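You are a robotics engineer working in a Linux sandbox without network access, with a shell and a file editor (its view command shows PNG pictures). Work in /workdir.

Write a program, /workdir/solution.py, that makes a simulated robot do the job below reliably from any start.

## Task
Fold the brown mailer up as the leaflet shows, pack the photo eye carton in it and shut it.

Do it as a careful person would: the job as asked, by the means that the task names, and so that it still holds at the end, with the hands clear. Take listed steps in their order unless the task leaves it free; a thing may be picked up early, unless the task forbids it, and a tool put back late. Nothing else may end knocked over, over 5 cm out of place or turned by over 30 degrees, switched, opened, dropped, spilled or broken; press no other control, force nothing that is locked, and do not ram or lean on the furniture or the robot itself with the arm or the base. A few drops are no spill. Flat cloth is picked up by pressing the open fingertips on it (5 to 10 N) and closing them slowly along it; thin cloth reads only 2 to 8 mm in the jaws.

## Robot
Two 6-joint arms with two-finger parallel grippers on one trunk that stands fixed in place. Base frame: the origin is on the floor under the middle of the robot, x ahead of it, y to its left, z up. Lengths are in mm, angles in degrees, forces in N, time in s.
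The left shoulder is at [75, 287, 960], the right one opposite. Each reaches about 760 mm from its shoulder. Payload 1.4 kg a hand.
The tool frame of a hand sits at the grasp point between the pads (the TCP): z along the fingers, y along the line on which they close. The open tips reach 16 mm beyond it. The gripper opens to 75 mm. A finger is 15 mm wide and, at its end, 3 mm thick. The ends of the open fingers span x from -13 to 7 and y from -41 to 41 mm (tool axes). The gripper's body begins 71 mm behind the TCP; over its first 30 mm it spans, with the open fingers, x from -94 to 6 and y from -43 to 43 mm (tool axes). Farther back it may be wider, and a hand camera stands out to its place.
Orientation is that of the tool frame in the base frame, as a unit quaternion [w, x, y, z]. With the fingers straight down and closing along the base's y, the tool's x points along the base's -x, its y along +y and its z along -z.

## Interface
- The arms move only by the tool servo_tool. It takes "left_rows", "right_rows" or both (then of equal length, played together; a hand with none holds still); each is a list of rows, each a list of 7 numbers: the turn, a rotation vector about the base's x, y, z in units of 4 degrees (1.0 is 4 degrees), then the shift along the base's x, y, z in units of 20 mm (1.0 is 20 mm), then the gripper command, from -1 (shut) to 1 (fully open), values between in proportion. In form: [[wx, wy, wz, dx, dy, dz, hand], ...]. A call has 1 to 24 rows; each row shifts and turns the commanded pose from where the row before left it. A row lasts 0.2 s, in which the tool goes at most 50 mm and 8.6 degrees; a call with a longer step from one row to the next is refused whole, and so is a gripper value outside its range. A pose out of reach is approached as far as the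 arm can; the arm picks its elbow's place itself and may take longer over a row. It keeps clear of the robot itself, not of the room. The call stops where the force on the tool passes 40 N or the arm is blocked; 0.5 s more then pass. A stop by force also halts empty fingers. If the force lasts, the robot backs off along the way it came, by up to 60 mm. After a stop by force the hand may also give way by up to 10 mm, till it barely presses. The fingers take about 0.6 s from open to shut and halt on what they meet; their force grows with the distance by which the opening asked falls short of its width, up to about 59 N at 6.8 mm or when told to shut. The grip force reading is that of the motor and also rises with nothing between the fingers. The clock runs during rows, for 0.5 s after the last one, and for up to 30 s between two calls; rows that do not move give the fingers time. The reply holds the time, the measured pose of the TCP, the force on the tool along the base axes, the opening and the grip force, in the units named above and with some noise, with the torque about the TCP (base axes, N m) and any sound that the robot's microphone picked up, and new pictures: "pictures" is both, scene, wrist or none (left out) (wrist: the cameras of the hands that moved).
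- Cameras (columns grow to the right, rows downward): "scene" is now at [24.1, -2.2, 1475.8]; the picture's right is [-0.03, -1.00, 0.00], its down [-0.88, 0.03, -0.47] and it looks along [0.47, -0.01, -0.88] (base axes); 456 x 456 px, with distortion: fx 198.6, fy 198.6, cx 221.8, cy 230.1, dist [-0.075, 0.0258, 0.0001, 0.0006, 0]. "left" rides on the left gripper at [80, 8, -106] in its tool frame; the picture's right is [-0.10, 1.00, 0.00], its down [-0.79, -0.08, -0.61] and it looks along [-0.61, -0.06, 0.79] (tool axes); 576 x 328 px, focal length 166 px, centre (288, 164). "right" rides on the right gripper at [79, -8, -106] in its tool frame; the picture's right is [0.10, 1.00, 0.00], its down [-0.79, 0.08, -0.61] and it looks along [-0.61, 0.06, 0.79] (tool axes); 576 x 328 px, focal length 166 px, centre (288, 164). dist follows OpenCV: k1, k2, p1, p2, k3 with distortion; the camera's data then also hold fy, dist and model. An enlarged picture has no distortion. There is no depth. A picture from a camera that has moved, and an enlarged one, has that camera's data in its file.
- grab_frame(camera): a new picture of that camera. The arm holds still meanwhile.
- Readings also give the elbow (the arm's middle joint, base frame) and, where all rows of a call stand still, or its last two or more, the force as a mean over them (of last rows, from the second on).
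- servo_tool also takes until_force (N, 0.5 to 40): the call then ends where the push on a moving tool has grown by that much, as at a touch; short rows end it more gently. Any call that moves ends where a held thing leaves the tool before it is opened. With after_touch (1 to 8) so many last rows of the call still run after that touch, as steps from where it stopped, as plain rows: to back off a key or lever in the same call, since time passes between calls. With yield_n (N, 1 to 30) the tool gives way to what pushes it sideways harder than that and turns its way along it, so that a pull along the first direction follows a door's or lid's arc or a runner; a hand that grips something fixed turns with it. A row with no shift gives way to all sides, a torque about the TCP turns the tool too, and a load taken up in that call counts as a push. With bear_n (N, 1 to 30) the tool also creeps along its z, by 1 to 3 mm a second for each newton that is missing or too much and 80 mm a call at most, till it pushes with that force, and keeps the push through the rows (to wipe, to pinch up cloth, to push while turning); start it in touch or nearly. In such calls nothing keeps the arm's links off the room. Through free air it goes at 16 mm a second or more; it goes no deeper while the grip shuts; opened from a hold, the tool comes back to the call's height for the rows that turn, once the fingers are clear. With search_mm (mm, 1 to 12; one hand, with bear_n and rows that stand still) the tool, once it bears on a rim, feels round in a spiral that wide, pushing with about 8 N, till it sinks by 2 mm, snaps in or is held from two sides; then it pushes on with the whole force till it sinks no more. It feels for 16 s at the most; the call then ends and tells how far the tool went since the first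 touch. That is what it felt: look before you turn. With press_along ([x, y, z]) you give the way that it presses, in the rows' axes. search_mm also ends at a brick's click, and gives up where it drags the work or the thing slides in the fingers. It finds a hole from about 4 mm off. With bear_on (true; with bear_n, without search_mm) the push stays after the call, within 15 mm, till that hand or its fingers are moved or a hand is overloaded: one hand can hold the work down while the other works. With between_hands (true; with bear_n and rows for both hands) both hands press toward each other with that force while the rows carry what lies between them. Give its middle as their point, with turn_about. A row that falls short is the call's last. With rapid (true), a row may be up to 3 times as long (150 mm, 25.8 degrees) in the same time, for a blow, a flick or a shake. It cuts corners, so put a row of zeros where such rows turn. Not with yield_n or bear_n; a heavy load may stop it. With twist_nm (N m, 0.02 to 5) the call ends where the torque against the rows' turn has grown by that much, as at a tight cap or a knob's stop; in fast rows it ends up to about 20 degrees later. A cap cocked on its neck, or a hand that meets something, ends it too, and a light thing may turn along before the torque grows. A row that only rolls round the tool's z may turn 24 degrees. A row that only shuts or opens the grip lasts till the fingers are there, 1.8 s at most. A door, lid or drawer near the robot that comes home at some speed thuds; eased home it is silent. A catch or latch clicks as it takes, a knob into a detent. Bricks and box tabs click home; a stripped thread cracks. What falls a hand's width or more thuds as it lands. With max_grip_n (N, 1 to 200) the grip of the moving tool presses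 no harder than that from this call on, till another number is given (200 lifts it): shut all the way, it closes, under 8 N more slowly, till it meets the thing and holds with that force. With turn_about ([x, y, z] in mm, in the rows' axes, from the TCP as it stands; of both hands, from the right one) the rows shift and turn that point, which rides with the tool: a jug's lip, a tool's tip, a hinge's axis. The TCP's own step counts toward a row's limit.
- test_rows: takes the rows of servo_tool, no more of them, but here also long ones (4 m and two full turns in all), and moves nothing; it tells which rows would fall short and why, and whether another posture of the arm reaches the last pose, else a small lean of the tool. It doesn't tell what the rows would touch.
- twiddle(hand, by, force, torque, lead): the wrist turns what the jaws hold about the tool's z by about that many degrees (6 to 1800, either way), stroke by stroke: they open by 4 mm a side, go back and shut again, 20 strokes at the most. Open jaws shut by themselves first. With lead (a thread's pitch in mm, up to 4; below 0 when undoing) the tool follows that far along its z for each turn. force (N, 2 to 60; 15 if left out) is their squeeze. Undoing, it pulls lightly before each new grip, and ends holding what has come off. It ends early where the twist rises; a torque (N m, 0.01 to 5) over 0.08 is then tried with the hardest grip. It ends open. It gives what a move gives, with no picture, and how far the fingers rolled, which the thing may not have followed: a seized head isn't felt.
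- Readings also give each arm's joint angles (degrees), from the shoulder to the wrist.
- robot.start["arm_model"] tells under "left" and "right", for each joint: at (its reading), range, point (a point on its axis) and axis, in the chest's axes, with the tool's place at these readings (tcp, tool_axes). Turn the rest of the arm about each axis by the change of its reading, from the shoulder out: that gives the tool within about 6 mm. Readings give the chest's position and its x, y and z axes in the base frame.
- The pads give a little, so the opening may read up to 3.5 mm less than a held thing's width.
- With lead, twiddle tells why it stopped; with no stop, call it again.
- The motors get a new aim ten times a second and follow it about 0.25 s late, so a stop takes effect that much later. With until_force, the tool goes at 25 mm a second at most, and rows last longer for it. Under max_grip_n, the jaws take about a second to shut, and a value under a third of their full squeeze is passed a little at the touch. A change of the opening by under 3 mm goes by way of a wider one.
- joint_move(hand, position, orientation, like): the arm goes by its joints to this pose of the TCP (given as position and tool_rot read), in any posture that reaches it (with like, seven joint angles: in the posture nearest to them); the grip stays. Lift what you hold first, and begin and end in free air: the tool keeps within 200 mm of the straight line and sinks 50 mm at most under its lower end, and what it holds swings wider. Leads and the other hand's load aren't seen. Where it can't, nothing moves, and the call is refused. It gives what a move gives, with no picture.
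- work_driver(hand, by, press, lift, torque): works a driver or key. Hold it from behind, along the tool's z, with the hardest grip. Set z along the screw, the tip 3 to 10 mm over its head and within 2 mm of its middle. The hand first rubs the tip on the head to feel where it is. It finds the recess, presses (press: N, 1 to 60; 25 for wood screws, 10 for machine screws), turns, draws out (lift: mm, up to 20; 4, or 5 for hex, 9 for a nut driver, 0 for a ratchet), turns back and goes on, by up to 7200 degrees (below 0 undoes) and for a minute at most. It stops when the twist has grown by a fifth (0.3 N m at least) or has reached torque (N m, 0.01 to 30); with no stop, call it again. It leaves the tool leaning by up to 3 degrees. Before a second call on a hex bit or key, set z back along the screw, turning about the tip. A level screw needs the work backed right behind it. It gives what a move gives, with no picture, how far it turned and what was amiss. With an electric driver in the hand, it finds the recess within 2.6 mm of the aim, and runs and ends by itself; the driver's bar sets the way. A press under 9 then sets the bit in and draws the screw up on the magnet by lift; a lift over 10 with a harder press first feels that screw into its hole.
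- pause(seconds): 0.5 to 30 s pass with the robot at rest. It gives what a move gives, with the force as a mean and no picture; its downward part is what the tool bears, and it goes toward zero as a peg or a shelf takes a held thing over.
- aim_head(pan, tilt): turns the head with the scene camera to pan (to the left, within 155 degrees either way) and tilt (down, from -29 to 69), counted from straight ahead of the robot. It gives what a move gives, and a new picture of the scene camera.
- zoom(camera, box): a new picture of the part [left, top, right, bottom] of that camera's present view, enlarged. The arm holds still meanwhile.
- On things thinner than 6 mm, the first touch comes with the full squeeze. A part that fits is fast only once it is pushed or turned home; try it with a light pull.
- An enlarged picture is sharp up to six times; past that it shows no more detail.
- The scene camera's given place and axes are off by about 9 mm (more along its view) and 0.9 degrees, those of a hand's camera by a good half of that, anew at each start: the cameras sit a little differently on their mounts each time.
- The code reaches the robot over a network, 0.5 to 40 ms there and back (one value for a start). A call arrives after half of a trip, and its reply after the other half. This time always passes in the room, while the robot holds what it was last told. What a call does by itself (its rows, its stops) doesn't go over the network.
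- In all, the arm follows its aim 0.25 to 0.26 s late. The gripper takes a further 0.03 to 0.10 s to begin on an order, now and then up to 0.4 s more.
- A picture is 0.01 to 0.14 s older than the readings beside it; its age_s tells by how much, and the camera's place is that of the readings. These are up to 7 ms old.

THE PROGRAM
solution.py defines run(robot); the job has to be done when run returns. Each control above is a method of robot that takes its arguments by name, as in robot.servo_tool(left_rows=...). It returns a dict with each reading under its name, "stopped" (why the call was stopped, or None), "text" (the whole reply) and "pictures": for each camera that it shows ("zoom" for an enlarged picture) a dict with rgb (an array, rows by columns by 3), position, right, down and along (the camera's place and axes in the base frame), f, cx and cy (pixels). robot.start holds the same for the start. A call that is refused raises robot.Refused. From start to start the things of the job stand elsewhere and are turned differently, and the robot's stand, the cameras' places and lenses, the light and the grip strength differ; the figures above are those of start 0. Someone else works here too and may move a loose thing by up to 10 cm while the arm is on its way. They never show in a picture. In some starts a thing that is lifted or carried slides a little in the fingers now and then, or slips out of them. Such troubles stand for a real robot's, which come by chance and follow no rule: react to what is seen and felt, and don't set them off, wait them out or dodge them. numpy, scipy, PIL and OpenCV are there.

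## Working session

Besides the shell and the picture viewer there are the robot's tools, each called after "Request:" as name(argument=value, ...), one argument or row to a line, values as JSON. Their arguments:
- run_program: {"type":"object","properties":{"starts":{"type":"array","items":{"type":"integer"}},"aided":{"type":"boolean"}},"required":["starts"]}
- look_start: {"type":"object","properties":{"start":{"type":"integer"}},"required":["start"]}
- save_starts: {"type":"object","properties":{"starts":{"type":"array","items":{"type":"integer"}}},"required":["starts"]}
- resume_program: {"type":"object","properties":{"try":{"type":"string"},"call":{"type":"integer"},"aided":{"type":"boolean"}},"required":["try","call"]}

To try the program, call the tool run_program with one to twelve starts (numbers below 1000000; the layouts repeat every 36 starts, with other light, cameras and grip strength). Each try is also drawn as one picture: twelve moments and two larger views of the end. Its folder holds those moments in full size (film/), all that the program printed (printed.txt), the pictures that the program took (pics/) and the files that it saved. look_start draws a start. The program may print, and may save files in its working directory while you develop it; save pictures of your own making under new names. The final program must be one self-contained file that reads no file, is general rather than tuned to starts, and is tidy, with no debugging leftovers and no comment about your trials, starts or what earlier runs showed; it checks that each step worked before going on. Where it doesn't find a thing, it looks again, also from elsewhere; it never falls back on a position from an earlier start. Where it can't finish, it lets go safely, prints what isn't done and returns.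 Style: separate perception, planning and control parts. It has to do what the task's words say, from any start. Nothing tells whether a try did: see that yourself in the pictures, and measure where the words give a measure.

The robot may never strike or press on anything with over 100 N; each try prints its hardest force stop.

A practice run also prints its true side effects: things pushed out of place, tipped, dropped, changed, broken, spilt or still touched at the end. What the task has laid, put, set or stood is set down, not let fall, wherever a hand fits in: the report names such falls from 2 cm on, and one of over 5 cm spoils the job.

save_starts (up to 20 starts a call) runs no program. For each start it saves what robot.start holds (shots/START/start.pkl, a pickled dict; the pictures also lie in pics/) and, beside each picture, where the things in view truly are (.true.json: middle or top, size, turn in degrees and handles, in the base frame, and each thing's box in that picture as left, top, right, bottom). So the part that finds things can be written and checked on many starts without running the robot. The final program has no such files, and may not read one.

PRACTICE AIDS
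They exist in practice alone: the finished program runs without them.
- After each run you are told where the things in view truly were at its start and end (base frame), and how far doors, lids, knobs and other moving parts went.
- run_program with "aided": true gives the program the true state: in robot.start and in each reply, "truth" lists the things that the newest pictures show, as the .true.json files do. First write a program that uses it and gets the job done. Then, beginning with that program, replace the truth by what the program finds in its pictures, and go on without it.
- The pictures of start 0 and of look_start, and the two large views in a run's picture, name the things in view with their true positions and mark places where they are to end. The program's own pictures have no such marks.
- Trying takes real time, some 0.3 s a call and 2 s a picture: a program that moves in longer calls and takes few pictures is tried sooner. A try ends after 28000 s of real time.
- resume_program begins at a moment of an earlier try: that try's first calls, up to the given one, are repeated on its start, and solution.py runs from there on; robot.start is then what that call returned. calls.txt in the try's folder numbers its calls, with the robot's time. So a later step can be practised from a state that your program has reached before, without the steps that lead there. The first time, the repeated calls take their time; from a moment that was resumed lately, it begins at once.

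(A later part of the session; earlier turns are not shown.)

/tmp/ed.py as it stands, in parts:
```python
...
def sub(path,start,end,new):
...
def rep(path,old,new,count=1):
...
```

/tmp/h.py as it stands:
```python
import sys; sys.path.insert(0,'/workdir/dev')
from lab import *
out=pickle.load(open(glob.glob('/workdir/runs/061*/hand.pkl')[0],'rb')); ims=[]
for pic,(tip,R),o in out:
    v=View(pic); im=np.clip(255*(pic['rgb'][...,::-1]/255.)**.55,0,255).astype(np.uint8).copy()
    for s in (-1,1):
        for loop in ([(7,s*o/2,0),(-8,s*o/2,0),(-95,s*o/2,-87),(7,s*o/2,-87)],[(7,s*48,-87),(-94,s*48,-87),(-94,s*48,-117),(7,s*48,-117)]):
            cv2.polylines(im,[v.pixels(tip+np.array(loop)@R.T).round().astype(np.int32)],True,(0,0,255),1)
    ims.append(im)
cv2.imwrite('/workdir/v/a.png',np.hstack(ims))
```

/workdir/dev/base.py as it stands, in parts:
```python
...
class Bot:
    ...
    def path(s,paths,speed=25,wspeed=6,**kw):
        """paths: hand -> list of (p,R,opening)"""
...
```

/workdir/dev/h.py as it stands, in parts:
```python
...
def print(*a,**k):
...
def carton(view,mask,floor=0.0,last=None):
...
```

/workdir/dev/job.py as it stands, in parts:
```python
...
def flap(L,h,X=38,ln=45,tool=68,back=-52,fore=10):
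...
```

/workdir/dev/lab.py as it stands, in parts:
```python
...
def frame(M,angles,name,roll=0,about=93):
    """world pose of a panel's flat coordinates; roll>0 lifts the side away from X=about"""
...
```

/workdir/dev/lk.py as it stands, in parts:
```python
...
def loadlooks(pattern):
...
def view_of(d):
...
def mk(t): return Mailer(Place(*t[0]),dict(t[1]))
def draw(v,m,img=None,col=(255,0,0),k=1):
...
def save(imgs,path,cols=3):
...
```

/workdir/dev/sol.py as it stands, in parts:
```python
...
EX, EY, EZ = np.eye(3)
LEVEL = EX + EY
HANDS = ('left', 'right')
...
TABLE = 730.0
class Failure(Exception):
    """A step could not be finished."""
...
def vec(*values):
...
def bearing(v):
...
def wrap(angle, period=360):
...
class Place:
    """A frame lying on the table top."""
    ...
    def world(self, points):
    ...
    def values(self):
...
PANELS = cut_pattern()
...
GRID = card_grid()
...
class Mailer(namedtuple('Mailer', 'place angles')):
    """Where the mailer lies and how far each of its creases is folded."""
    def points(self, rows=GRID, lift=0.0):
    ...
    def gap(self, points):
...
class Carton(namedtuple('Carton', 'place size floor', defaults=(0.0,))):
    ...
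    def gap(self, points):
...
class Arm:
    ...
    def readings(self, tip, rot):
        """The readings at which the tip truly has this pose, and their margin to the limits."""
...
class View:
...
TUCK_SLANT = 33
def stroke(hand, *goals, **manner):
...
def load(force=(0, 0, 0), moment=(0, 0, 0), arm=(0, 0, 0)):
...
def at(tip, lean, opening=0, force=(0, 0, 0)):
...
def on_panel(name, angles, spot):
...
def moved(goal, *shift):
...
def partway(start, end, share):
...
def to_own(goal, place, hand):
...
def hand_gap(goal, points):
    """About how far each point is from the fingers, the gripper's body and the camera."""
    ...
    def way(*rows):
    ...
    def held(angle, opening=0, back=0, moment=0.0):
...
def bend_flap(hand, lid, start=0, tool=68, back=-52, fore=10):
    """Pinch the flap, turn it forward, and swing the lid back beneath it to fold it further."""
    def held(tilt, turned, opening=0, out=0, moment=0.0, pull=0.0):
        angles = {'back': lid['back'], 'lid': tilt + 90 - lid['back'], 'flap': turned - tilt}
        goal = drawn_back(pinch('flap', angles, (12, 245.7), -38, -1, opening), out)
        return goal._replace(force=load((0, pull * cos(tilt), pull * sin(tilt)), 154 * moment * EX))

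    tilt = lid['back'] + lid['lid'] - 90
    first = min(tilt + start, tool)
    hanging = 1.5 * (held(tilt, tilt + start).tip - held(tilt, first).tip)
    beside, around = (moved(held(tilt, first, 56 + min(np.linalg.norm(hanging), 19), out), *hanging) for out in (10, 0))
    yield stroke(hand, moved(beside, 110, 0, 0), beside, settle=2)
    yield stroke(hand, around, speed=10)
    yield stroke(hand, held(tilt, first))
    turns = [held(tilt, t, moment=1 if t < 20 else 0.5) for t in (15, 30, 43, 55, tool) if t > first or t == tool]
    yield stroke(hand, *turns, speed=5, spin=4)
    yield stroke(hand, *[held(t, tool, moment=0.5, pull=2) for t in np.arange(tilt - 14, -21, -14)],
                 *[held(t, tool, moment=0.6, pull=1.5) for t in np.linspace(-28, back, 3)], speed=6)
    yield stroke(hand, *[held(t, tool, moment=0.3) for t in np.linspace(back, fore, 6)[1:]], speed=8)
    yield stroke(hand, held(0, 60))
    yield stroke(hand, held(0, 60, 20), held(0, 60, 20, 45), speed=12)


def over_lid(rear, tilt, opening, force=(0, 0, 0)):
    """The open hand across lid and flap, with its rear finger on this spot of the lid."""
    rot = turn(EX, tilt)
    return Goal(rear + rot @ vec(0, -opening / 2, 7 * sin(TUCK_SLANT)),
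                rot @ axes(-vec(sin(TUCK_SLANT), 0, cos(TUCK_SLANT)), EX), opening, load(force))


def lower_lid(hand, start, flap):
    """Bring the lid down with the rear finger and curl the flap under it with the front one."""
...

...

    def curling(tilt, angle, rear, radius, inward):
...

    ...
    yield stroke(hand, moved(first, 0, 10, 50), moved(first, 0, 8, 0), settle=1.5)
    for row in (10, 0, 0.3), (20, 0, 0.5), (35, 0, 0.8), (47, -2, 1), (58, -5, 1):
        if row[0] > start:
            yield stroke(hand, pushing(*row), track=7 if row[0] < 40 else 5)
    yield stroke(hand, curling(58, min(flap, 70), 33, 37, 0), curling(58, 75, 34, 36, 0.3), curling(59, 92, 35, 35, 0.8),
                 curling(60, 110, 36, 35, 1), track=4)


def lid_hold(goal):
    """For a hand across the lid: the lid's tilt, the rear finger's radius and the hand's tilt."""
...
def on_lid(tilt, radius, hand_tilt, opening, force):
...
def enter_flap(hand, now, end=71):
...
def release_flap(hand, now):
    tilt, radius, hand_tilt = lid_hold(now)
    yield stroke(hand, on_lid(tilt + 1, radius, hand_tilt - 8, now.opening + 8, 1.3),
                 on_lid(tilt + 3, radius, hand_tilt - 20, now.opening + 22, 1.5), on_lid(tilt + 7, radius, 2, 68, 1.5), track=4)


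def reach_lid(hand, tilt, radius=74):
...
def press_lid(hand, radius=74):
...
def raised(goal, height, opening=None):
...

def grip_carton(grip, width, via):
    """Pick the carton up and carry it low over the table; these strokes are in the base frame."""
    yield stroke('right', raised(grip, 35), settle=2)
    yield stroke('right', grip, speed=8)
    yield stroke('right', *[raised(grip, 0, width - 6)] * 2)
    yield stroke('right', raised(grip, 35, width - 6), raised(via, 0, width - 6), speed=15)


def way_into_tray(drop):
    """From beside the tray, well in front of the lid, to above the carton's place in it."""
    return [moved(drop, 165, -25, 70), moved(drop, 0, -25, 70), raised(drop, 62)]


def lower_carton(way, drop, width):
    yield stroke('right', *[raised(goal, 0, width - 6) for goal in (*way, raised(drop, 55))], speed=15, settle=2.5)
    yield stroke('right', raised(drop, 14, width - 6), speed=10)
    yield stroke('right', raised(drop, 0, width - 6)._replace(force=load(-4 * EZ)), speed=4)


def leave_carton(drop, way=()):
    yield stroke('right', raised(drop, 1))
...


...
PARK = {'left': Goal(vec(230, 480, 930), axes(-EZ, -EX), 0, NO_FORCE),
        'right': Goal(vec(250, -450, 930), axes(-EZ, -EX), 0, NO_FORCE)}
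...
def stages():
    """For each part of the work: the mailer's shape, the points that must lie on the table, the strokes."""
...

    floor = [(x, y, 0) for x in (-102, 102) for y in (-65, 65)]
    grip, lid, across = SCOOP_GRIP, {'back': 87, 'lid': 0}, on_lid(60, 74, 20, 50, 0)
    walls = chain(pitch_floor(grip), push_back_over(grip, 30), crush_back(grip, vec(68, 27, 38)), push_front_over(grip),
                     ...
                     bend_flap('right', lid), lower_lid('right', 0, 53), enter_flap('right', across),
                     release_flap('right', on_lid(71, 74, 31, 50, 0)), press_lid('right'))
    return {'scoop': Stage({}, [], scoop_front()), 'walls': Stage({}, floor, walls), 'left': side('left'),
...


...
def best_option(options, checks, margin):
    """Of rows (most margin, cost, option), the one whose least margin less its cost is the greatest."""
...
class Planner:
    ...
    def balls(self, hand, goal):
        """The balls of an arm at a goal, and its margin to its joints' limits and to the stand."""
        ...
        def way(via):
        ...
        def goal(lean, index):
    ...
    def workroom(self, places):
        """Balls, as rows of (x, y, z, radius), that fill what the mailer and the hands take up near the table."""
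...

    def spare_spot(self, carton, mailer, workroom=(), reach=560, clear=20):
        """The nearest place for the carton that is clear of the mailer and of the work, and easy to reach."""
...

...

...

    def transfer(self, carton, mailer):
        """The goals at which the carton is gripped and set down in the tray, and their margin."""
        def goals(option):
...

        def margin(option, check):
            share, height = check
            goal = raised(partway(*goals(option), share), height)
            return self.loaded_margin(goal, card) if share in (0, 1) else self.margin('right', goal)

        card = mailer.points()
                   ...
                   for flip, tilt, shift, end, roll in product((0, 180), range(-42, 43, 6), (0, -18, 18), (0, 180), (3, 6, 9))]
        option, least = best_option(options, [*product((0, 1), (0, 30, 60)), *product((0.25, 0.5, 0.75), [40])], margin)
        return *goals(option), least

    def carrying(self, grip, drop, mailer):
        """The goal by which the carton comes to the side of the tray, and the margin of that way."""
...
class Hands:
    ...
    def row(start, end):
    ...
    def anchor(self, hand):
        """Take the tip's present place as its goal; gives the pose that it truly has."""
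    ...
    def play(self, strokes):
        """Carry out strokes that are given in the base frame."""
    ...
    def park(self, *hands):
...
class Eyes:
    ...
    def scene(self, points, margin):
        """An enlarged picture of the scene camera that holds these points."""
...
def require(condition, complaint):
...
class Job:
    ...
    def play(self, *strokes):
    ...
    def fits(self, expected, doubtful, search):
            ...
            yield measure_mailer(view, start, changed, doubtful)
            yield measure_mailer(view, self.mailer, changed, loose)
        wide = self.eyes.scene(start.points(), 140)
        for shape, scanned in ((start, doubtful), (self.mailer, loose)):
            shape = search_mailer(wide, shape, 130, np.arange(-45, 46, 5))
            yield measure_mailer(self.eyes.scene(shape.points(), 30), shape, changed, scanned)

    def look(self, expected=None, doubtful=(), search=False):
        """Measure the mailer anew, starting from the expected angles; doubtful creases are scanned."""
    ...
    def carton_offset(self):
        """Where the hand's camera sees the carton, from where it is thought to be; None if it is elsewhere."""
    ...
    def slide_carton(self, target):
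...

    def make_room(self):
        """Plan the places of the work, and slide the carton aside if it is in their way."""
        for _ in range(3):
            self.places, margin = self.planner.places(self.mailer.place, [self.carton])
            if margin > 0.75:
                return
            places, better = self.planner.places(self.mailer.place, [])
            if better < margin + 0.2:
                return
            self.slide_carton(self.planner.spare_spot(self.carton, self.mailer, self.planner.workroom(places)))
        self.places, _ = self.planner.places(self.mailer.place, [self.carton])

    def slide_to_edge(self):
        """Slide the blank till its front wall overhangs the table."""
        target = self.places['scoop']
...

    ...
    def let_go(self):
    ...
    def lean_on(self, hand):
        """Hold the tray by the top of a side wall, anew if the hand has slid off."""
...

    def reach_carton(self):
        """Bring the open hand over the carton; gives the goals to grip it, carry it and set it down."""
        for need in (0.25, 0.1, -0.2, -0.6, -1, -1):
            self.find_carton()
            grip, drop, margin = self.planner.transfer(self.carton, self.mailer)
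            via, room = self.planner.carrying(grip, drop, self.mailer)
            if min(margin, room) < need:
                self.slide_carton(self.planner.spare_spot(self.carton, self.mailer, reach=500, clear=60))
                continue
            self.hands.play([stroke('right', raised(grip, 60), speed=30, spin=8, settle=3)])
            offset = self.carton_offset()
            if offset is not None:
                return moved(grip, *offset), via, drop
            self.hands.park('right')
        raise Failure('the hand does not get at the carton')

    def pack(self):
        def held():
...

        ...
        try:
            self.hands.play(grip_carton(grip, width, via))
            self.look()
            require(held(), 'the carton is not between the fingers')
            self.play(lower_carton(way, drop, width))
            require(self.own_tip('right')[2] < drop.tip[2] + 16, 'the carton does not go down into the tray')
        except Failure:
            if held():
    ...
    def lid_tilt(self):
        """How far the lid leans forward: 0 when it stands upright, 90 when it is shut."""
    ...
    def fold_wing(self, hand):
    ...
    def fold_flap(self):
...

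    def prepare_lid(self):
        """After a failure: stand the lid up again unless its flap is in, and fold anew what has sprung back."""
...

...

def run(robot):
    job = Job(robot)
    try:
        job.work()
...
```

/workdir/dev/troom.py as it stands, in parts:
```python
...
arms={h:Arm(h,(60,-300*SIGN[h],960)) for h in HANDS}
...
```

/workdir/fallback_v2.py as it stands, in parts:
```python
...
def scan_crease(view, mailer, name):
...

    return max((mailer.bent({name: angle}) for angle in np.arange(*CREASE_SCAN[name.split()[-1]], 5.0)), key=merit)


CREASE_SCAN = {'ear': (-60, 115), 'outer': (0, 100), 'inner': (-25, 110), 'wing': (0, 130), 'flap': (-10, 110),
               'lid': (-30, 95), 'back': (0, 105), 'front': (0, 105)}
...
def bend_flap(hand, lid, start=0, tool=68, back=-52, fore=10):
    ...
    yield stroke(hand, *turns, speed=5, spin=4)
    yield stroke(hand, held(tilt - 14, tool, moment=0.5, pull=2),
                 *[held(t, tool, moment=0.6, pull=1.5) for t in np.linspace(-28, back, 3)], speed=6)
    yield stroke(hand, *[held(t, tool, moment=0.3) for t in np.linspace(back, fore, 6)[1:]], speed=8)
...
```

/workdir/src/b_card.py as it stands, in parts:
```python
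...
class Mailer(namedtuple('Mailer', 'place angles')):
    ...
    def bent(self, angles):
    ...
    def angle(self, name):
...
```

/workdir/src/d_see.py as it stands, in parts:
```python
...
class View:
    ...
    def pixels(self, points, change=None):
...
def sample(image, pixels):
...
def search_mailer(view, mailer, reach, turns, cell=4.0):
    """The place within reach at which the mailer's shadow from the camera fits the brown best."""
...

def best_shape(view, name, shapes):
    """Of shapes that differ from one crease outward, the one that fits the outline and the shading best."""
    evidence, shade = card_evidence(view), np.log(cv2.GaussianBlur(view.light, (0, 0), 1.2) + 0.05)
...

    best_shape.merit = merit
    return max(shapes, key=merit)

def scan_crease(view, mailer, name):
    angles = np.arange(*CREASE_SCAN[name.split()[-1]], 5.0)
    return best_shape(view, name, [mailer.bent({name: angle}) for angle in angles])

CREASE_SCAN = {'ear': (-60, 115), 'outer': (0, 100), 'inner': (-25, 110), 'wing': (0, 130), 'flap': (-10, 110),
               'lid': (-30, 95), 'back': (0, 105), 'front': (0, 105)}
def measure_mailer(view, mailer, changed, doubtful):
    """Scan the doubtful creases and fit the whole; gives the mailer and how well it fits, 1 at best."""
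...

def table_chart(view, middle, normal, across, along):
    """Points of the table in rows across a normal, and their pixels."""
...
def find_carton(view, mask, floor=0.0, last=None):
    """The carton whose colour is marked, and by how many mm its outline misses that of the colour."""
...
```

```bash
cd /workdir && cat > dev/tlid2.py <<'EOF'
import sys; sys.path.insert(0,'/workdir/dev')
from lk import *
ims=[]
for run,a in (('135_start82',(51.5,47.7)),('135_start55',(52,46))):
    d=[l for l in loadlooks(run) if l['who']=='shut_lid'][0]; v=view_of(d); m=mk(d['est']); print(m.angle('back'))
    t=m.bent({'back':91.4,'lid':a[0],'flap':a[1]})
    ims.append(draw(v,t,k=2)[300:,:])
    best_shape(v,'lid',[t]); me=best_shape.merit; base=max(me(m.bent({'lid':x,'flap':90})) for x in (86,88,90,92))
    for lid in (46,49,52,55): print(lid,[round(me(m.bent({'lid':lid,'flap':f}))-base) for f in range(24,66,3)])
save(ims,'/workdir/v/a.png',2)
EOF
python3 dev/tlid2.py; sed -n '1,200p' src/b_card.py | sed -n '/^PANELS/,/^def card_points/p' | head -90
```

```text
92.46864631364724
46 [-1223, -1235, -1214, -1237, -1259, -1637, -1632, -1616, -1595, -1595, -1572, -1570, -1563, -1559]
49 [-1009, -1004, -996, -982, -1178, -1151, -1101, -1079, -1083, -997, -747, -486, -418, -424]
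52 [-630, -633, -315, 45, -232, -236, -331, -339, -348, -361, -353, -325, -329, -344]
55 [-180, -177, -166, -637, -580, -670, -838, -935, -940, -938, -945, -973, -610, -987]
92.60388729419076
46 [-1099, -1081, -1052, -1053, -1075, -1417, -1423, -1444, -1397, -1415, -1408, -1400, -1388, -1382]
49 [-950, -1001, -978, -945, -900, -1189, -1149, -1166, -775, -427, -416, -404, -413, -420]
52 [-601, -550, 94, 93, -175, -190, -489, -418, -343, -328, -318, -319, -327, -348]
55 [-417, -187, -178, -485, -642, -658, -704, -807, -905, -932, -934, -948, -586, -958]
PANELS = cut_pattern()
NAMES = list(PANELS)
SLOTS = [[(s * x, t * y) for x, y in ((84.5, 17.8), (89, 17.8), (89, 41.3), (84.5, 41.3))]
         for s in (1, -1) for t in (1, -1)]


def panel_poses(angles):
    """For each panel (rot, shift), which take its flat mid-plane points to the mailer's frame."""
    poses = {'floor': (np.eye(3), vec(0, 0, HALF))}
    for name in NAMES[1:]:
        panel = PANELS[name]
        rot, shift = poses[panel.parent]
        fold = turn((panel.outward[1], -panel.outward[0], 0), angles.get(name, 0.0))
        hinge = vec(*panel.hinge, 0)
        poses[name] = rot @ fold, shift + rot @ (hinge - fold @ hinge)
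    return poses


def hangs_on(name, other):
    """Whether a panel moves with the crease of the other."""
    return name is not None and (name == other or hangs_on(PANELS[name].parent, other))


def crease_length(name):
    panel = PANELS[name]
    ends = [p for p in np.array(panel.outline) if abs((p - panel.hinge) @ panel.outward) < 0.1]
    return np.ptp(np.array(ends) @ vec(panel.outward[1], panel.outward[0]))


def rest_angle(peak):
    """The angle to which a crease springs back once it has been folded this far."""
    return 0.6 * max(peak - 18, 0)


def crease_moment(name, angle, peak=0):
    """The moment in N mm that holds a crease at this angle."""
    return 0.009 * crease_length(name) * (angle - rest_angle(max(peak, angle)))


def rim_samples(step=4.0):
    """Rows of (panel, x, y, outward x, outward y, joined panel or -1) along all outlines."""
    outlines = [np.array(PANELS[name].outline, np.float32) for name in NAMES]
    loops = [(i, loop, 1) for i, loop in enumerate(outlines)]
    loops += [(0, np.array(slot, np.float32), -1) for slot in SLOTS]
    rows = []
    for index, loop, sense in loops:
        sense *= np.sign(cv2.contourArea(loop, True))
        for a, b in zip(loop, np.roll(loop, -1, 0)):
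            length = np.linalg.norm(b - a)
            if length < 5:
                continue
            along = (b - a) / length
            outward = sense * vec(along[1], -along[0])
            count = max(1, int((length - 2) / step))
            for share in (np.arange(count) + 0.5) / count:
                point = a + along * (1 + share * (length - 2))
                probe = tuple(map(float, point + 0.5 * outward))
                joined = [i for i, other in enumerate(outlines)
                          if i != index and cv2.pointPolygonTest(other, probe, False) > 0]
                rows.append((index, *point, *outward, joined[0] if joined else -1))
    return np.array(rows)


RIM = rim_samples()


def card_grid(step=9.0):
    """Rows of (panel, x, y) that cover the blank."""
    rows = [RIM[::2, :3]]
    for index, name in enumerate(NAMES):
        outline = np.array(PANELS[name].outline, np.float32)
        (x0, y0), (x1, y1) = outline.min(0), outline.max(0)
        rows.append([(index, x, y) for x in np.arange(x0 + 3.5, x1, step) for y in np.arange(y0 + 3.5, y1, step)
                     if cv2.pointPolygonTest(outline, (float(x), float(y)), False) > 0])
    return np.vstack(rows)


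GRID = card_grid()


def card_points(angles, rows=GRID, lift=0.0):
```

View /workdir/v/a.png

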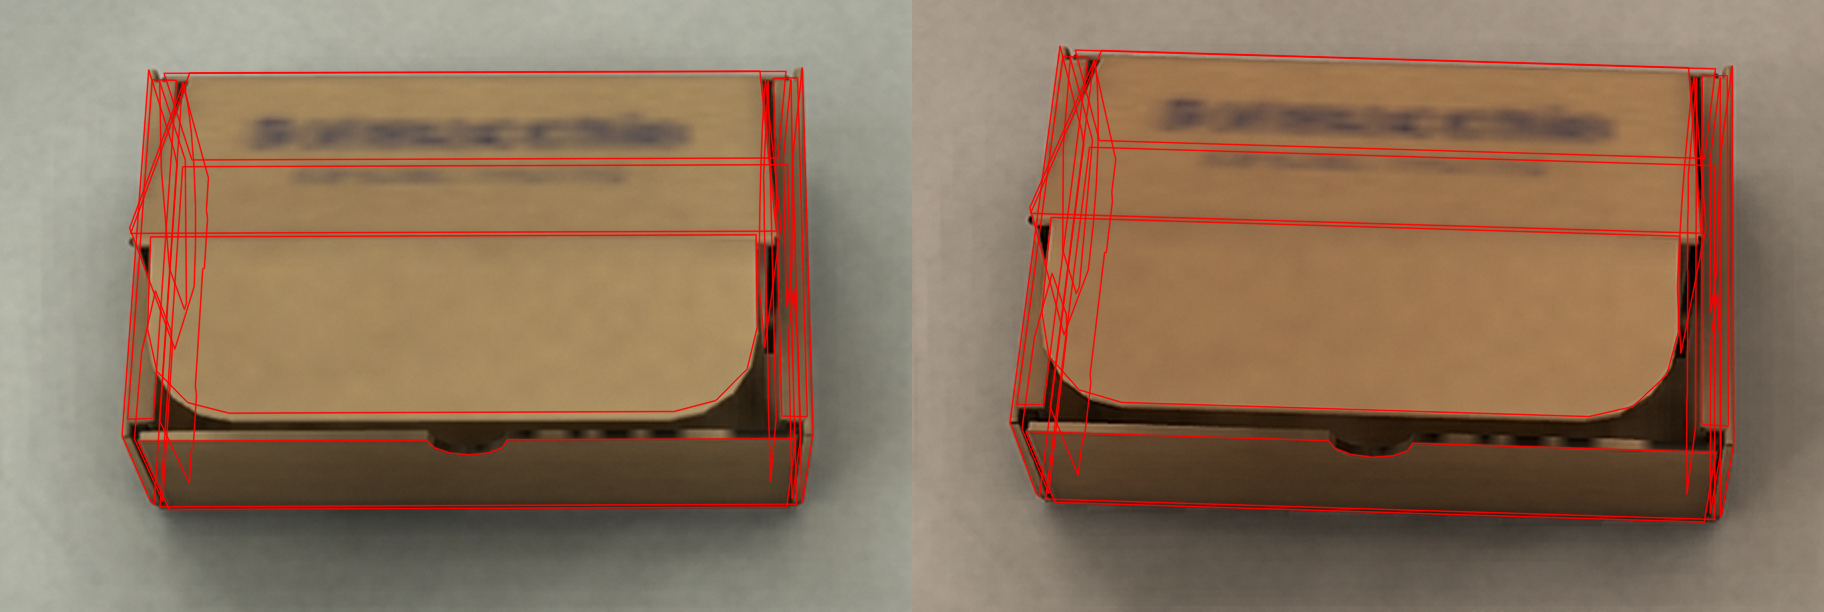

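```bash
cd /workdir && cat > dev/tlid3.py <<'EOF'
import sys; sys.path.insert(0,'/workdir/dev')
from lk import *
for d in [l for p in ('12[6-9]_*','13*') for l in loadlooks(p) if l['who']=='shut_lid']:
    v=view_of(d); m=mk(d['est']); out=[]
    for X,Y in ((78,-48),(76,-47),(79,-50)):
        spots=np.array([(x,y,56) for x in np.linspace(-X,X,53) for y in np.linspace(Y,-35,6)])
        s=sample(v.light,v.pixels(m.place.world(spots))); out.append((np.percentile(s,1)/np.median(s),s.min()/np.median(s)))
    print(d['run'],d['true'][1].get('lid'),round(m.angle('lid')),np.round(out,2).ravel().tolist())
EOF
python3 dev/tlid3.py
```

```text
130_start37 90.9 89 [0.9300000071525574, 0.9200000166893005, 0.949999988079071, 0.9399999976158142, 0.8999999761581421, 0.8799999952316284]
130_start38 None 88 [0.9200000166893005, 0.8999999761581421, 0.949999988079071, 0.9399999976158142, 0.8899999856948853, 0.8799999952316284]
130_start42 90.9 89 [0.9200000166893005, 0.9100000262260437, 0.9399999976158142, 0.9200000166893005, 0.8999999761581421, 0.8899999856948853]
130_start43 None 89 [0.8899999856948853, 0.8799999952316284, 0.9200000166893005, 0.9100000262260437, 0.8700000047683716, 0.8600000143051147]
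130_start45 None 90 [0.9399999976158142, 0.9399999976158142, 0.9700000286102295, 0.9599999785423279, 0.9300000071525574, 0.9100000262260437]
130_start48 None 90 [0.9599999785423279, 0.949999988079071, 0.9700000286102295, 0.9599999785423279, 0.9399999976158142, 0.9399999976158142]
130_start49 90.9 89 [0.9200000166893005, 0.8899999856948853, 0.9300000071525574, 0.9100000262260437, 0.8999999761581421, 0.8600000143051147]
130_start52 None 89 [0.949999988079071, 0.9399999976158142, 0.9700000286102295, 0.949999988079071, 0.9300000071525574, 0.9200000166893005]
133_start40 90.9 89 [0.8500000238418579, 0.8399999737739563, 0.8899999856948853, 0.8899999856948853, 0.7900000214576721, 0.7799999713897705]
133_start41 None 89 [0.9599999785423279, 0.949999988079071, 0.9700000286102295, 0.949999988079071, 0.9399999976158142, 0.9200000166893005]
133_start47 None 88 [0.8799999952316284, 0.8600000143051147, 0.9300000071525574, 0.9200000166893005, 0.8199999928474426, 0.800000011920929]
133_start49 90.9 87 [0.9200000166893005, 0.8999999761581421, 0.9200000166893005, 0.9100000262260437, 0.9100000262260437, 0.8999999761581421]
133_start51 90.9 89 [0.9300000071525574, 0.8999999761581421, 0.9399999976158142, 0.9200000166893005, 0.9100000262260437, 0.8999999761581421]
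133_start72 None 89 [0.949999988079071, 0.9399999976158142, 0.9700000286102295, 0.9599999785423279, 0.9200000166893005, 0.9100000262260437]
133_start75 None 88 [0.9399999976158142, 0.9300000071525574, 0.949999988079071, 0.9399999976158142, 0.9300000071525574, 0.9200000166893005]
133_start79 None 89 [0.9100000262260437, 0.8999999761581421, 0.9399999976158142, 0.9300000071525574, 0.8999999761581421, 0.8799999952316284]
133_start80 None 87 [0.9100000262260437, 0.9100000262260437, 0.9599999785423279, 0.949999988079071, 0.8700000047683716, 0.8600000143051147]
133_start82 None 90 [0.9300000071525574, 0.9200000166893005, 0.9599999785423279, 0.9599999785423279, 0.8899999856948853, 0.8799999952316284]
133_start86 None 89 [0.8899999856948853, 0.8899999856948853, 0.9300000071525574, 0.9200000166893005, 0.8600000143051147, 0.8600000143051147]
133_start89 90.9 88 [0.9300000071525574, 0.9200000166893005, 0.9599999785423279, 0.949999988079071, 0.8899999856948853, 0.8700000047683716]
135_start20 90.9 89 [0.9399999976158142, 0.9200000166893005, 0.9599999785423279, 0.9399999976158142, 0.9100000262260437, 0.9100000262260437]
135_start21 None 88 [0.9200000166893005, 0.9200000166893005, 0.9599999785423279, 0.949999988079071, 0.8999999761581421, 0.8899999856948853]
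135_start24 None 89 [0.949999988079071, 0.9399999976158142, 0.9599999785423279, 0.9599999785423279, 0.9300000071525574, 0.9200000166893005]
135_start54 None 88 [0.28999999165534973, 0.23000000417232513, 0.8100000023841858, 0.23999999463558197, 0.25, 0.23000000417232513]
135_start55 None 88 [0.25999999046325684, 0.2199999988079071, 0.4300000071525574, 0.25, 0.25, 0.20999999344348907]
135_start56 51.3 50 [0.30000001192092896, 0.30000001192092896, 0.3100000023841858, 0.30000001192092896, 0.30000001192092896, 0.27000001072883606]
135_start57 None 88 [0.9300000071525574, 0.9200000166893005, 0.9599999785423279, 0.9399999976158142, 0.8999999761581421, 0.8899999856948853]
135_start82 None 88 [0.23999999463558197, 0.20000000298023224, 0.5600000023841858, 0.2199999988079071, 0.23000000417232513, 0.1899999976158142]
135_start93 None 90 [0.9599999785423279, 0.949999988079071, 0.9700000286102295, 0.9599999785423279, 0.9399999976158142, 0.9200000166893005]
```

```bash
cd /workdir && python3 - <<'EOF'
import sys; sys.path.insert(0,'dev')
from ed import *
D='src/d_see.py'; E='src/e_strokes.py'; H='src/h_job.py'; F='src/f_places.py'
rep(D,'''def best_shape(view, name, shapes):
    """Of shapes that differ from one crease outward, the one that fits the outline and the shading best."""''','''def scan_crease(view, mailer, name):
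    """The mailer with one crease at the angle at which the outline and the shading of the card fit best."""''')
sub(D,"    best_shape.merit = merit","CREASE_SCAN = {",'''    return max((mailer.bent({name: angle}) for angle in np.arange(*CREASE_SCAN[name.split()[-1]], 5.0)), key=merit)


''')
rep(D,"def table_chart(",'''def lid_is_down(view, mailer):
    """A shut lid is evenly lit up to its front corners; past an open one the dark inside shows there."""
    spots = [(x, y, 56) for x in np.linspace(-78, 78, 53) for y in np.linspace(-48, -35, 6)]
    light = sample(view.light, view.pixels(mailer.place.world(spots)))
    return light.min() > 0.6 * np.median(light)


def table_chart(''')
sub(E,"    first = min(tilt + start, tool)","    turns = [held(",'''    first = min(tilt + start, tool)
    yield stroke(hand, moved(held(tilt, first, 56, 10), 110, 0, 0), held(tilt, first, 56, 10), settle=2)
    yield stroke(hand, held(tilt, first, 56), speed=10)
    yield stroke(hand, held(tilt, first))
''')
rep(E,"""    yield stroke(hand, *[held(t, tool, moment=0.5, pull=2) for t in np.arange(tilt - 14, -21, -14)],
""","""    yield stroke(hand, held(tilt - 14, tool, moment=0.5, pull=2),
""")
rep(E,"def over_lid(",'''def lift_lid(hand, start, flap, back=-32):
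    """Push the lid open again by the rim of its flap."""
    def before(tilt, gap=4, drop=22, force=0.0):
        rim = on_panel('flap', {'back': 90, 'lid': tilt, 'flap': flap}, (25, 268.7, 0))
        return at(rim - vec(0, gap, drop), (TUCK_SLANT, 0, 0), 0, (0, force, 0))

    yield stroke(hand, moved(before(start, 26), 130, 0, 40), before(start, 26), settle=2)
    yield stroke(hand, *[before(tilt, force=1.2) for tilt in np.linspace(start, back, 7)], speed=7)
    yield stroke(hand, before(back / 2), before(5, 15), moved(before(5, 35), 40, 0, 45), speed=12)


def over_lid(''')
rep(E,"(47, -2, 1), (58, -5, 1):","(47, -2, 1), (57, -5, 1):")
rep(E,"""    yield stroke(hand, curling(58, min(flap, 70), 33, 37, 0), curling(58, 75, 34, 36, 0.3), curling(59, 92, 35, 35, 0.8),
                 curling(60, 110, 36, 35, 1), track=4)""","""    rows = (57, min(flap, 70), 33, 37, 0), (57, 75, 34, 36, 0.3), (57, 92, 35, 35, 0.8), (57, 110, 36, 35, 1), (58, 123, 36, 35, 1)
    yield stroke(hand, *[curling(*row) for row in rows], track=4)""")
rep(E,"""    yield stroke(hand, on_lid(tilt + 1, radius, hand_tilt - 8, now.opening + 8, 1.3),
                 on_lid(tilt + 3, radius, hand_tilt - 20, now.opening + 22, 1.5), on_lid(tilt + 7, radius, 2, 68, 1.5), track=4)""",
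"""    yield stroke(hand, on_lid(tilt + 1, radius, hand_tilt - 12, now.opening + 13, 1.3),
                 on_lid(tilt + 3, radius, hand_tilt - 26, now.opening + 27, 1.5), on_lid(tilt + 7, radius, 2, 68, 1.5), track=4)""")
sub(E,"def grip_carton(","def leave_carton(",'''def grip_carton(grip, width, via):
    """Pick the carton up and carry it low over the table; these strokes are in the base frame."""
    yield stroke('right', raised(grip, 35), settle=2)
    yield stroke('right', grip, speed=8)
    yield stroke('right', *[raised(grip, 0, width - 6)] * 2)
    yield stroke('right', raised(grip, 35, width - 6), raised(via, 0, width - 6), speed=15)


def way_into_tray(drop):
    """From beside the tray, well in front of the lid, to above the carton's place in it."""
    return [moved(drop, 165, -25, 70), moved(drop, 0, -25, 70), raised(drop, 62)]


def lower_carton(way, drop, width):
    yield stroke('right', *[raised(goal, 0, width - 6) for goal in (*way, raised(drop, 55))], speed=15, settle=2.5)
    yield stroke('right', raised(drop, 14, width - 6), speed=10)
    yield stroke('right', raised(drop, 0, width - 6)._replace(force=load(-4 * EZ)), speed=4)


''')
sub(F,"    def spare_spot(","    def transfer(",'''    def spare_spot(self, carton, balls):
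        """The nearest place for the carton that is clear of these balls and easy to reach."""
        def merit(place):
            trial = carton._replace(place=place)
            corners = trial.corners()
            room = min((trial.gap(balls[:, :3]) - balls[:, 3]).min() + 15, self.room(corners).min(),
                       1.5 * self.edge.beyond(corners).min() - 15)
            beyond = np.linalg.norm((place.origin - shoulder) * LEVEL) - 500
            return (20 * min(room - 30, 0) - np.linalg.norm(place.origin - carton.place.origin) - 3 * max(beyond, 0)
                    - 0.3 * abs(wrap(outward - place.yaw, 180)))

        shoulder = self.arms['right'].shoulder
        outward = bearing(carton.place.origin - shoulder)
        yaws = carton.place.yaw + np.clip(wrap(outward - carton.place.yaw, 180), -50, 50) * vec(1, 0.5, 0)
        return max((Place(*(carton.place.origin[:2] + shift), yaw)
                    for shift in product(range(-200, 201, 20), repeat=2) for yaw in yaws), key=merit)

    def picking_spot(self, carton, mailer, tray, workroom=()):
        """The nearest spare spot from which the carton can well be put into the tray."""
        best = None, -np.inf
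        for clear in (60, 80, 100, 120):
            around = [(*point, radius) for card, radius in ((mailer, 20), (tray, clear)) for point in card.points(GRID[::7])]
            spot = self.spare_spot(carton, np.array([*workroom, *around]))
            best = max(best, (spot, self.packing(carton._replace(place=spot), tray)[1]), key=lambda row: row[1])
            if best[1] > 0.6:
                break
        return best[0]

    def tray_at(self, places):
        return Mailer(places['lid'], self.stages['lid'].angles)

    def loaded_margin(self, goal, points, spare=12):
        """The margin of the right arm where it also has to stay off these points and the table."""
        centres, radii, _ = self.balls('right', goal)
        gaps = np.minimum(cdist(centres, points).min(1) - spare, centres[:, 2] - TABLE + 8) - radii
        elbow = self.arms['right'].readings(goal.tip, goal.rot)[0][2]
        return min(self.margin('right', goal), gaps.min() / 12, (elbow - 38) / 12,
                   (hand_gap(goal, points[points[:, 2] > TABLE + 5]).min() - spare) / 5)

''')
rep(F,"""            goal = raised(partway(*goals(option), share), height)
            return self.loaded_margin(goal, card) if share in (0, 1) else self.margin('right', goal)
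""","""            grip, drop = (raised(goal, height) for goal in goals(option))
            if share <= 0:
                return self.loaded_margin(partway(grip, PARK['right'], -share), card)
            return self.loaded_margin(drop, card, 0) if share == 1 else self.margin('right', partway(grip, drop, share))
""")
rep(F,"""        option, least = best_option(options, [*product((0, 1), (0, 30, 60)), *product((0.25, 0.5, 0.75), [40])], margin)
""","""        checks = [*product((0, 1), (0, 30, 60)), *product((-0.2, -0.1, 0.25, 0.5, 0.75), [60])]
        option, least = best_option(options, checks, margin)
""")
open(F,'a').write('''
    def packing(self, carton, mailer):
        """The goals to grip the carton, carry it and set it down, and their least margin."""
        grip, drop, margin = self.transfer(carton, mailer)
        via, room = self.carrying(grip, drop, mailer)
        return (grip, via, drop), min(margin, room)
''')
sub(H,"    def make_room(self):","    def slide_to_edge(self):",'''    def make_room(self):
        """Plan the places of the work, and slide the carton aside if it is in their way or badly placed for packing."""
        for _ in range(3):
            self.places, margin = self.planner.places(self.mailer.place, [self.carton])
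            places, better = (self.places, margin) if margin > 0.75 else self.planner.places(self.mailer.place, [])
            if better < margin + 0.2 and self.planner.packing(self.carton, self.planner.tray_at(self.places))[1] > 0.35:
                return
            spot = self.planner.picking_spot(self.carton, self.mailer, self.planner.tray_at(places), self.planner.workroom(places))
            if np.linalg.norm(spot.origin - self.carton.place.origin) < 25:
                return
            self.slide_carton(spot)
        self.places, _ = self.planner.places(self.mailer.place, [self.carton])

''')
sub(H,"    def reach_carton(self):","    def pack(self):",'''    def reach_carton(self):
        """Bring the open hand over the carton; gives the goals to grip it, carry it and set it down."""
        for need in (0.25, 0.1, -0.1, -0.3, -0.5, -0.5):
            self.find_carton()
            (grip, via, drop), margin = self.planner.packing(self.carton, self.mailer)
            if margin < need:
                self.slide_carton(self.planner.picking_spot(self.carton, self.mailer, self.mailer))
                self.look()
                continue
            self.hands.play([stroke('right', raised(grip, 60), speed=30, spin=8, settle=3)])
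            offset = self.carton_offset()
            if offset is not None:
                return moved(grip, *offset), via, drop
            self.hands.park('right')
        raise Failure('the hand does not get at the carton')

''')
rep(H,"""            self.hands.play(grip_carton(grip, width, via))
            self.look()
            require(held(), 'the carton is not between the fingers')
""","""            self.hands.play(grip_carton(grip, width, via))
            require(held(), 'the carton is not between the fingers')
            self.play([stroke('right', raised(way[0], 0, width - 6), speed=15)])
            self.look()
            require(held(), 'the carton has slipped from the fingers')
""")
rep(H,"""            yield measure_mailer(view, self.mailer, changed, loose)
        wide = self.eyes.scene(start.points(), 140)
        for shape, scanned in ((start, doubtful), (self.mailer, loose)):
            shape = search_mailer(wide, shape, 130, np.arange(-45, 46, 5))
""","""            yield measure_mailer(view, self.mailer, changed, loose)
        for shape, scanned, reach in ((start, doubtful, 130), (self.mailer, loose, 130), (self.mailer, doubtful, 300)):
            shape = search_mailer(self.eyes.scene(shape.points(), reach + 10), shape, reach, np.arange(-45, 46, 5))
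""")
sub(H,"    def prepare_lid(self):","\n\ndef run(robot):",'''    def lid_is_shut(self):
        self.look({'back': 90, 'lid': 90, 'flap': 90}, ['lid'])
        return self.lid_tilt() > 85 and lid_is_down(self.eyes.scene(self.mailer.points(), 30), self.mailer)

    def prepare_lid(self):
        """After a failure: stand the lid up again unless its flap is in, and fold anew what has sprung back."""
        wings = {hand: f'{hand} wing' for hand in HANDS}
        self.look({'lid': 52, 'flap': 45}, ['lid', 'flap'])
        if self.lid_tilt() > 66:
            return
        if self.lid_tilt() > 20:
            self.lean_on('left')
            self.play(lift_lid('right', self.lid_tilt(), np.clip(self.mailer.angle('flap'), 35, 55)))
            self.hands.park('right')
            self.look({'lid': 5, 'flap': 45}, ['lid', 'flap'])
            require(self.lid_tilt() < 30, 'the lid does not stand')
        self.look(doubtful=list(wings.values()))
        for hand, wing in wings.items():
            if self.mailer.angle(wing) < 83:
                self.fold_wing(hand)
        self.mailer = self.mailer.bent({'flap': np.clip(self.mailer.angle('flap'), 35, 55)})
        self.fold_flap()

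    def shut_lid(self):
        def now():
            return to_own(self.hands.anchor('right'), self.mailer.place, 'right')

        if self.retries:
            if self.lid_is_shut():
                return
            self.prepare_lid()
        self.lean_on('left')
        if self.lid_tilt() < 66:
            self.play(lower_lid('right', self.lid_tilt(), self.mailer.angle('flap')))
            self.play(enter_flap('right', now()))
            across = now()
            self.play(release_flap('right', across), press_lid('right', lid_hold(across)[1]))
        else:
            self.play(reach_lid('right', self.lid_tilt()), press_lid('right'))
        self.hands.park('right')
        self.let_go()
        require(self.lid_is_shut(), 'the lid does not stay shut')
''')
rep(F,"on_lid(60, 74, 20, 50, 0)","on_lid(60, 73, 28, 40, 0)")
rep(F,"on_lid(71, 74, 31, 50, 0)","on_lid(71, 73, 39, 40, 0)")
EOF
python3 build.py; cat dev/troom.py; grep -n "'flap'" src/b_card.py; python3 - <<'EOF'
import sys; sys.path.insert(0,'/workdir/dev')
from sol import *
np.set_printoptions(precision=1,suppress=True)
print(np.array(PANELS['flap'].outline).max(0))
for g in list(lower_lid('right',0,55))[-1].paths['right']: print(g.tip,round(g.opening,1),np.round(lid_hold(g),1))
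EOF
```

```text
2419 lines
import sys,pickle,time
sys.path.insert(0,'/workdir/dev')
from sol import *
np.set_printoptions(precision=0,suppress=True,linewidth=200)
D=pickle.load(open('/workdir/data/survey.pkl','rb'))
arms={h:Arm(h,(60,-300*SIGN[h],960)) for h in HANDS}
for k in map(int,sys.argv[1:]):
    m,e,l,y,g=D[k]; t=time.time()
    P=Planner(arms,e,l,[g] if g else [])
    s=f'{k} d{e.offset:.0f} look{[len(list(P.lookouts(h,m.place))) for h in HANDS]} c{y.place.values()}'
    for it in range(2):
        pl,mg=P.places(m.place,[y]); s+=f' m{mg:.2f}'
        if mg>0.75: break
        p0,m0=P.places(m.place,[]); s+=f'/{m0:.2f}'
        if m0<mg+0.2: break
        tg=P.spare_spot(y,m,P.workroom(p0))
        route=P.route(y._replace(place=Place(0,0,0)).shell()-TABLE*EZ,y.place,tg,[m])
        _,pm=P.pressing('right',route,(0,0,26),24,[m],5)
        rm=min(P.room(y._replace(place=r).shell(),[m]).min() for r in route)
        y=y._replace(place=tg); s+=f' ->{tg.values()} e{e.beyond(y.corners()).min():.0f} press{pm:.1f} room{rm:.0f}'
    M=Mailer(pl['lid'],{**P.stages['lid'].angles,'back':86})
    grip,drop,m1=P.transfer(y,M); via,m2=P.carrying(grip,drop,M)
    s+=f' pack {m1:.2f} {m2:.2f}'
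    if min(m1,m2)<0.25:
        tg=P.spare_spot(y,M,reach=500,clear=60); route=P.route(y._replace(place=Place(0,0,0)).shell()-TABLE*EZ,y.place,tg,[M])
        _,pm=P.pressing('right',route,(0,0,26),24,[M],5); y=y._replace(place=tg)
        grip,drop,m1=P.transfer(y,M); via,m2=P.carrying(grip,drop,M)
        s+=f' ->{tg.values()} press{pm:.1f} {m1:.2f} {m2:.2f}'
    print(s,f'{time.time()-t:.0f}s',flush=True)
32:        'flap': Panel('lid', (0, 218.7), (0, 1), whole(
[ 77.2 265. ]
[ 12.  -39.  103.1] 63.5 [57.  76.1 -3.8]
[ 12.  -35.7  97.6] 57.4 [56.9 75.1  5.7]
[ 12.  -31.5  94.1] 50.8 [56.9 74.1 13. ]
[ 12.  -26.6  91.4] 43.2 [56.9 73.1 20.9]
[ 12.  -23.7  89.3] 36.5 [57.9 73.1 28.1]
```

```bash
cd /workdir && ls && wc -l src/* && grep -n "268.7" src/* && cat dev/troom.py && cat dev/tpack.py && cat solution.py
```

```text
build.py
data
dev
fallback_v1.py
fallback_v2.py
last.sh
pics
runs
sh2.sh
shots
show.sh
solution.py
src
start0
stub_batch.py
sum.sh
tools
v
   111 src/a_geom.py
   167 src/b_card.py
   139 src/c_arm.py
   369 src/d_see.py
   591 src/e_strokes.py
   295 src/f_places.py
   234 src/g_ctl.py
   512 src/h_job.py
  2418 total
src/e_strokes.py:490:        rim = on_panel('flap', {'back': 90, 'lid': tilt, 'flap': flap}, (25, 268.7, 0))
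import sys,pickle,time
sys.path.insert(0,'/workdir/dev')
from sol import *
np.set_printoptions(precision=0,suppress=True,linewidth=200)
D=pickle.load(open('/workdir/data/survey.pkl','rb'))
arms={h:Arm(h,(60,-300*SIGN[h],960)) for h in HANDS}
for k in map(int,sys.argv[1:]):
    m,e,l,y,g=D[k]; t=time.time()
    P=Planner(arms,e,l,[g] if g else [])
    s=f'{k} d{e.offset:.0f} look{[len(list(P.lookouts(h,m.place))) for h in HANDS]} c{y.place.values()}'
    for it in range(2):
        pl,mg=P.places(m.place,[y]); s+=f' m{mg:.2f}'
        if mg>0.75: break
        p0,m0=P.places(m.place,[]); s+=f'/{m0:.2f}'
        if m0<mg+0.2: break
        tg=P.spare_spot(y,m,P.workroom(p0))
        route=P.route(y._replace(place=Place(0,0,0)).shell()-TABLE*EZ,y.place,tg,[m])
        _,pm=P.pressing('right',route,(0,0,26),24,[m],5)
        rm=min(P.room(y._replace(place=r).shell(),[m]).min() for r in route)
        y=y._replace(place=tg); s+=f' ->{tg.values()} e{e.beyond(y.corners()).min():.0f} press{pm:.1f} room{rm:.0f}'
    M=Mailer(pl['lid'],{**P.stages['lid'].angles,'back':86})
    grip,drop,m1=P.transfer(y,M); via,m2=P.carrying(grip,drop,M)
    s+=f' pack {m1:.2f} {m2:.2f}'
    if min(m1,m2)<0.25:
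        tg=P.spare_spot(y,M,reach=500,clear=60); route=P.route(y._replace(place=Place(0,0,0)).shell()-TABLE*EZ,y.place,tg,[M])
        _,pm=P.pressing('right',route,(0,0,26),24,[M],5); y=y._replace(place=tg)
        grip,drop,m1=P.transfer(y,M); via,m2=P.carrying(grip,drop,M)
        s+=f' ->{tg.values()} press{pm:.1f} {m1:.2f} {m2:.2f}'
    print(s,f'{time.time()-t:.0f}s',flush=True)
import sys; sys.path.insert(0,'/workdir/dev')
from h import *
for run,n,c in (('135_start129',290,(511,-88,104)),('135_start58',285,(513,-89,112))):
    j=pickle.load(open(f'/workdir/runs/{run}/state{n}.pkl','rb'))[0]
    L=[]
    f=open(f'/workdir/runs/{run}/looks.pkl','rb')
    try:
        while 1: L.append(pickle.load(f))
    except EOFError: pass
    e=[l for l in L if l['step']=='pack'][1]['est']; m=Mailer(Place(*e[0]),e[1]); P=j.planner
    carton=j.carton._replace(place=Place(*c))
    grip,drop,mg=P.transfer(carton,m); via,room=P.carrying(grip,drop,m)
    print(run,m.place.values(),'grip',m.place.local(grip.tip),'x',grip.rot[:,0]@m.place.rot,'via',m.place.local(via.tip),mg,room)
    own=to_own(drop,m.place,'right'); way=[raised(grip,35),via]+[to_world(g,m.place,'right') for g in way_into_tray(own)]
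    card=m.points()
    for a,b in zip(way,way[1:]):
        for s in (0.25,0.5,0.75,1):
            g=partway(a,b,s); c_,r_,mm=P.balls('right',g); q,lim=P.arms['right'].readings(g.tip,g.rot)
            print('  ',m.place.local(g.tip).round(),'q',q.round(),f'lim{lim:.0f} m{mm:.1f} ball{(cdist(c_,card).min(1)-r_).min():.0f} hand{hand_gap(g,card).min():.0f} load{P.loaded_margin(g,card):.1f}')
import sys; sys.path.insert(0,'/workdir/dev')
from h import *
import sol
def run(robot):
    m=truth(robot.start)['brown mailer']['centre']
    real=[(366,77),(472,156),(268,78)]
    if not any(abs(m[0]-x)+abs(m[1]-y)<6 for x,y in real):
        _low=sol.lower_lid
        def low(hand,start,flap):
            L=list(_low(hand,start,flap))
            if S.job.retries==0 and S.step=='shut_lid':
                print('SABOTAGE'); L[-1]=L[-1]._replace(paths={hand:L[-1].paths[hand][:2]})
            return L
        sol.lower_lid=low
    go(robot,tries=4,peek=('shut_lid',),fine=True,only=('lid','flap','B','F','Lw','Rw'),verbose=('lock_side_r',))
```

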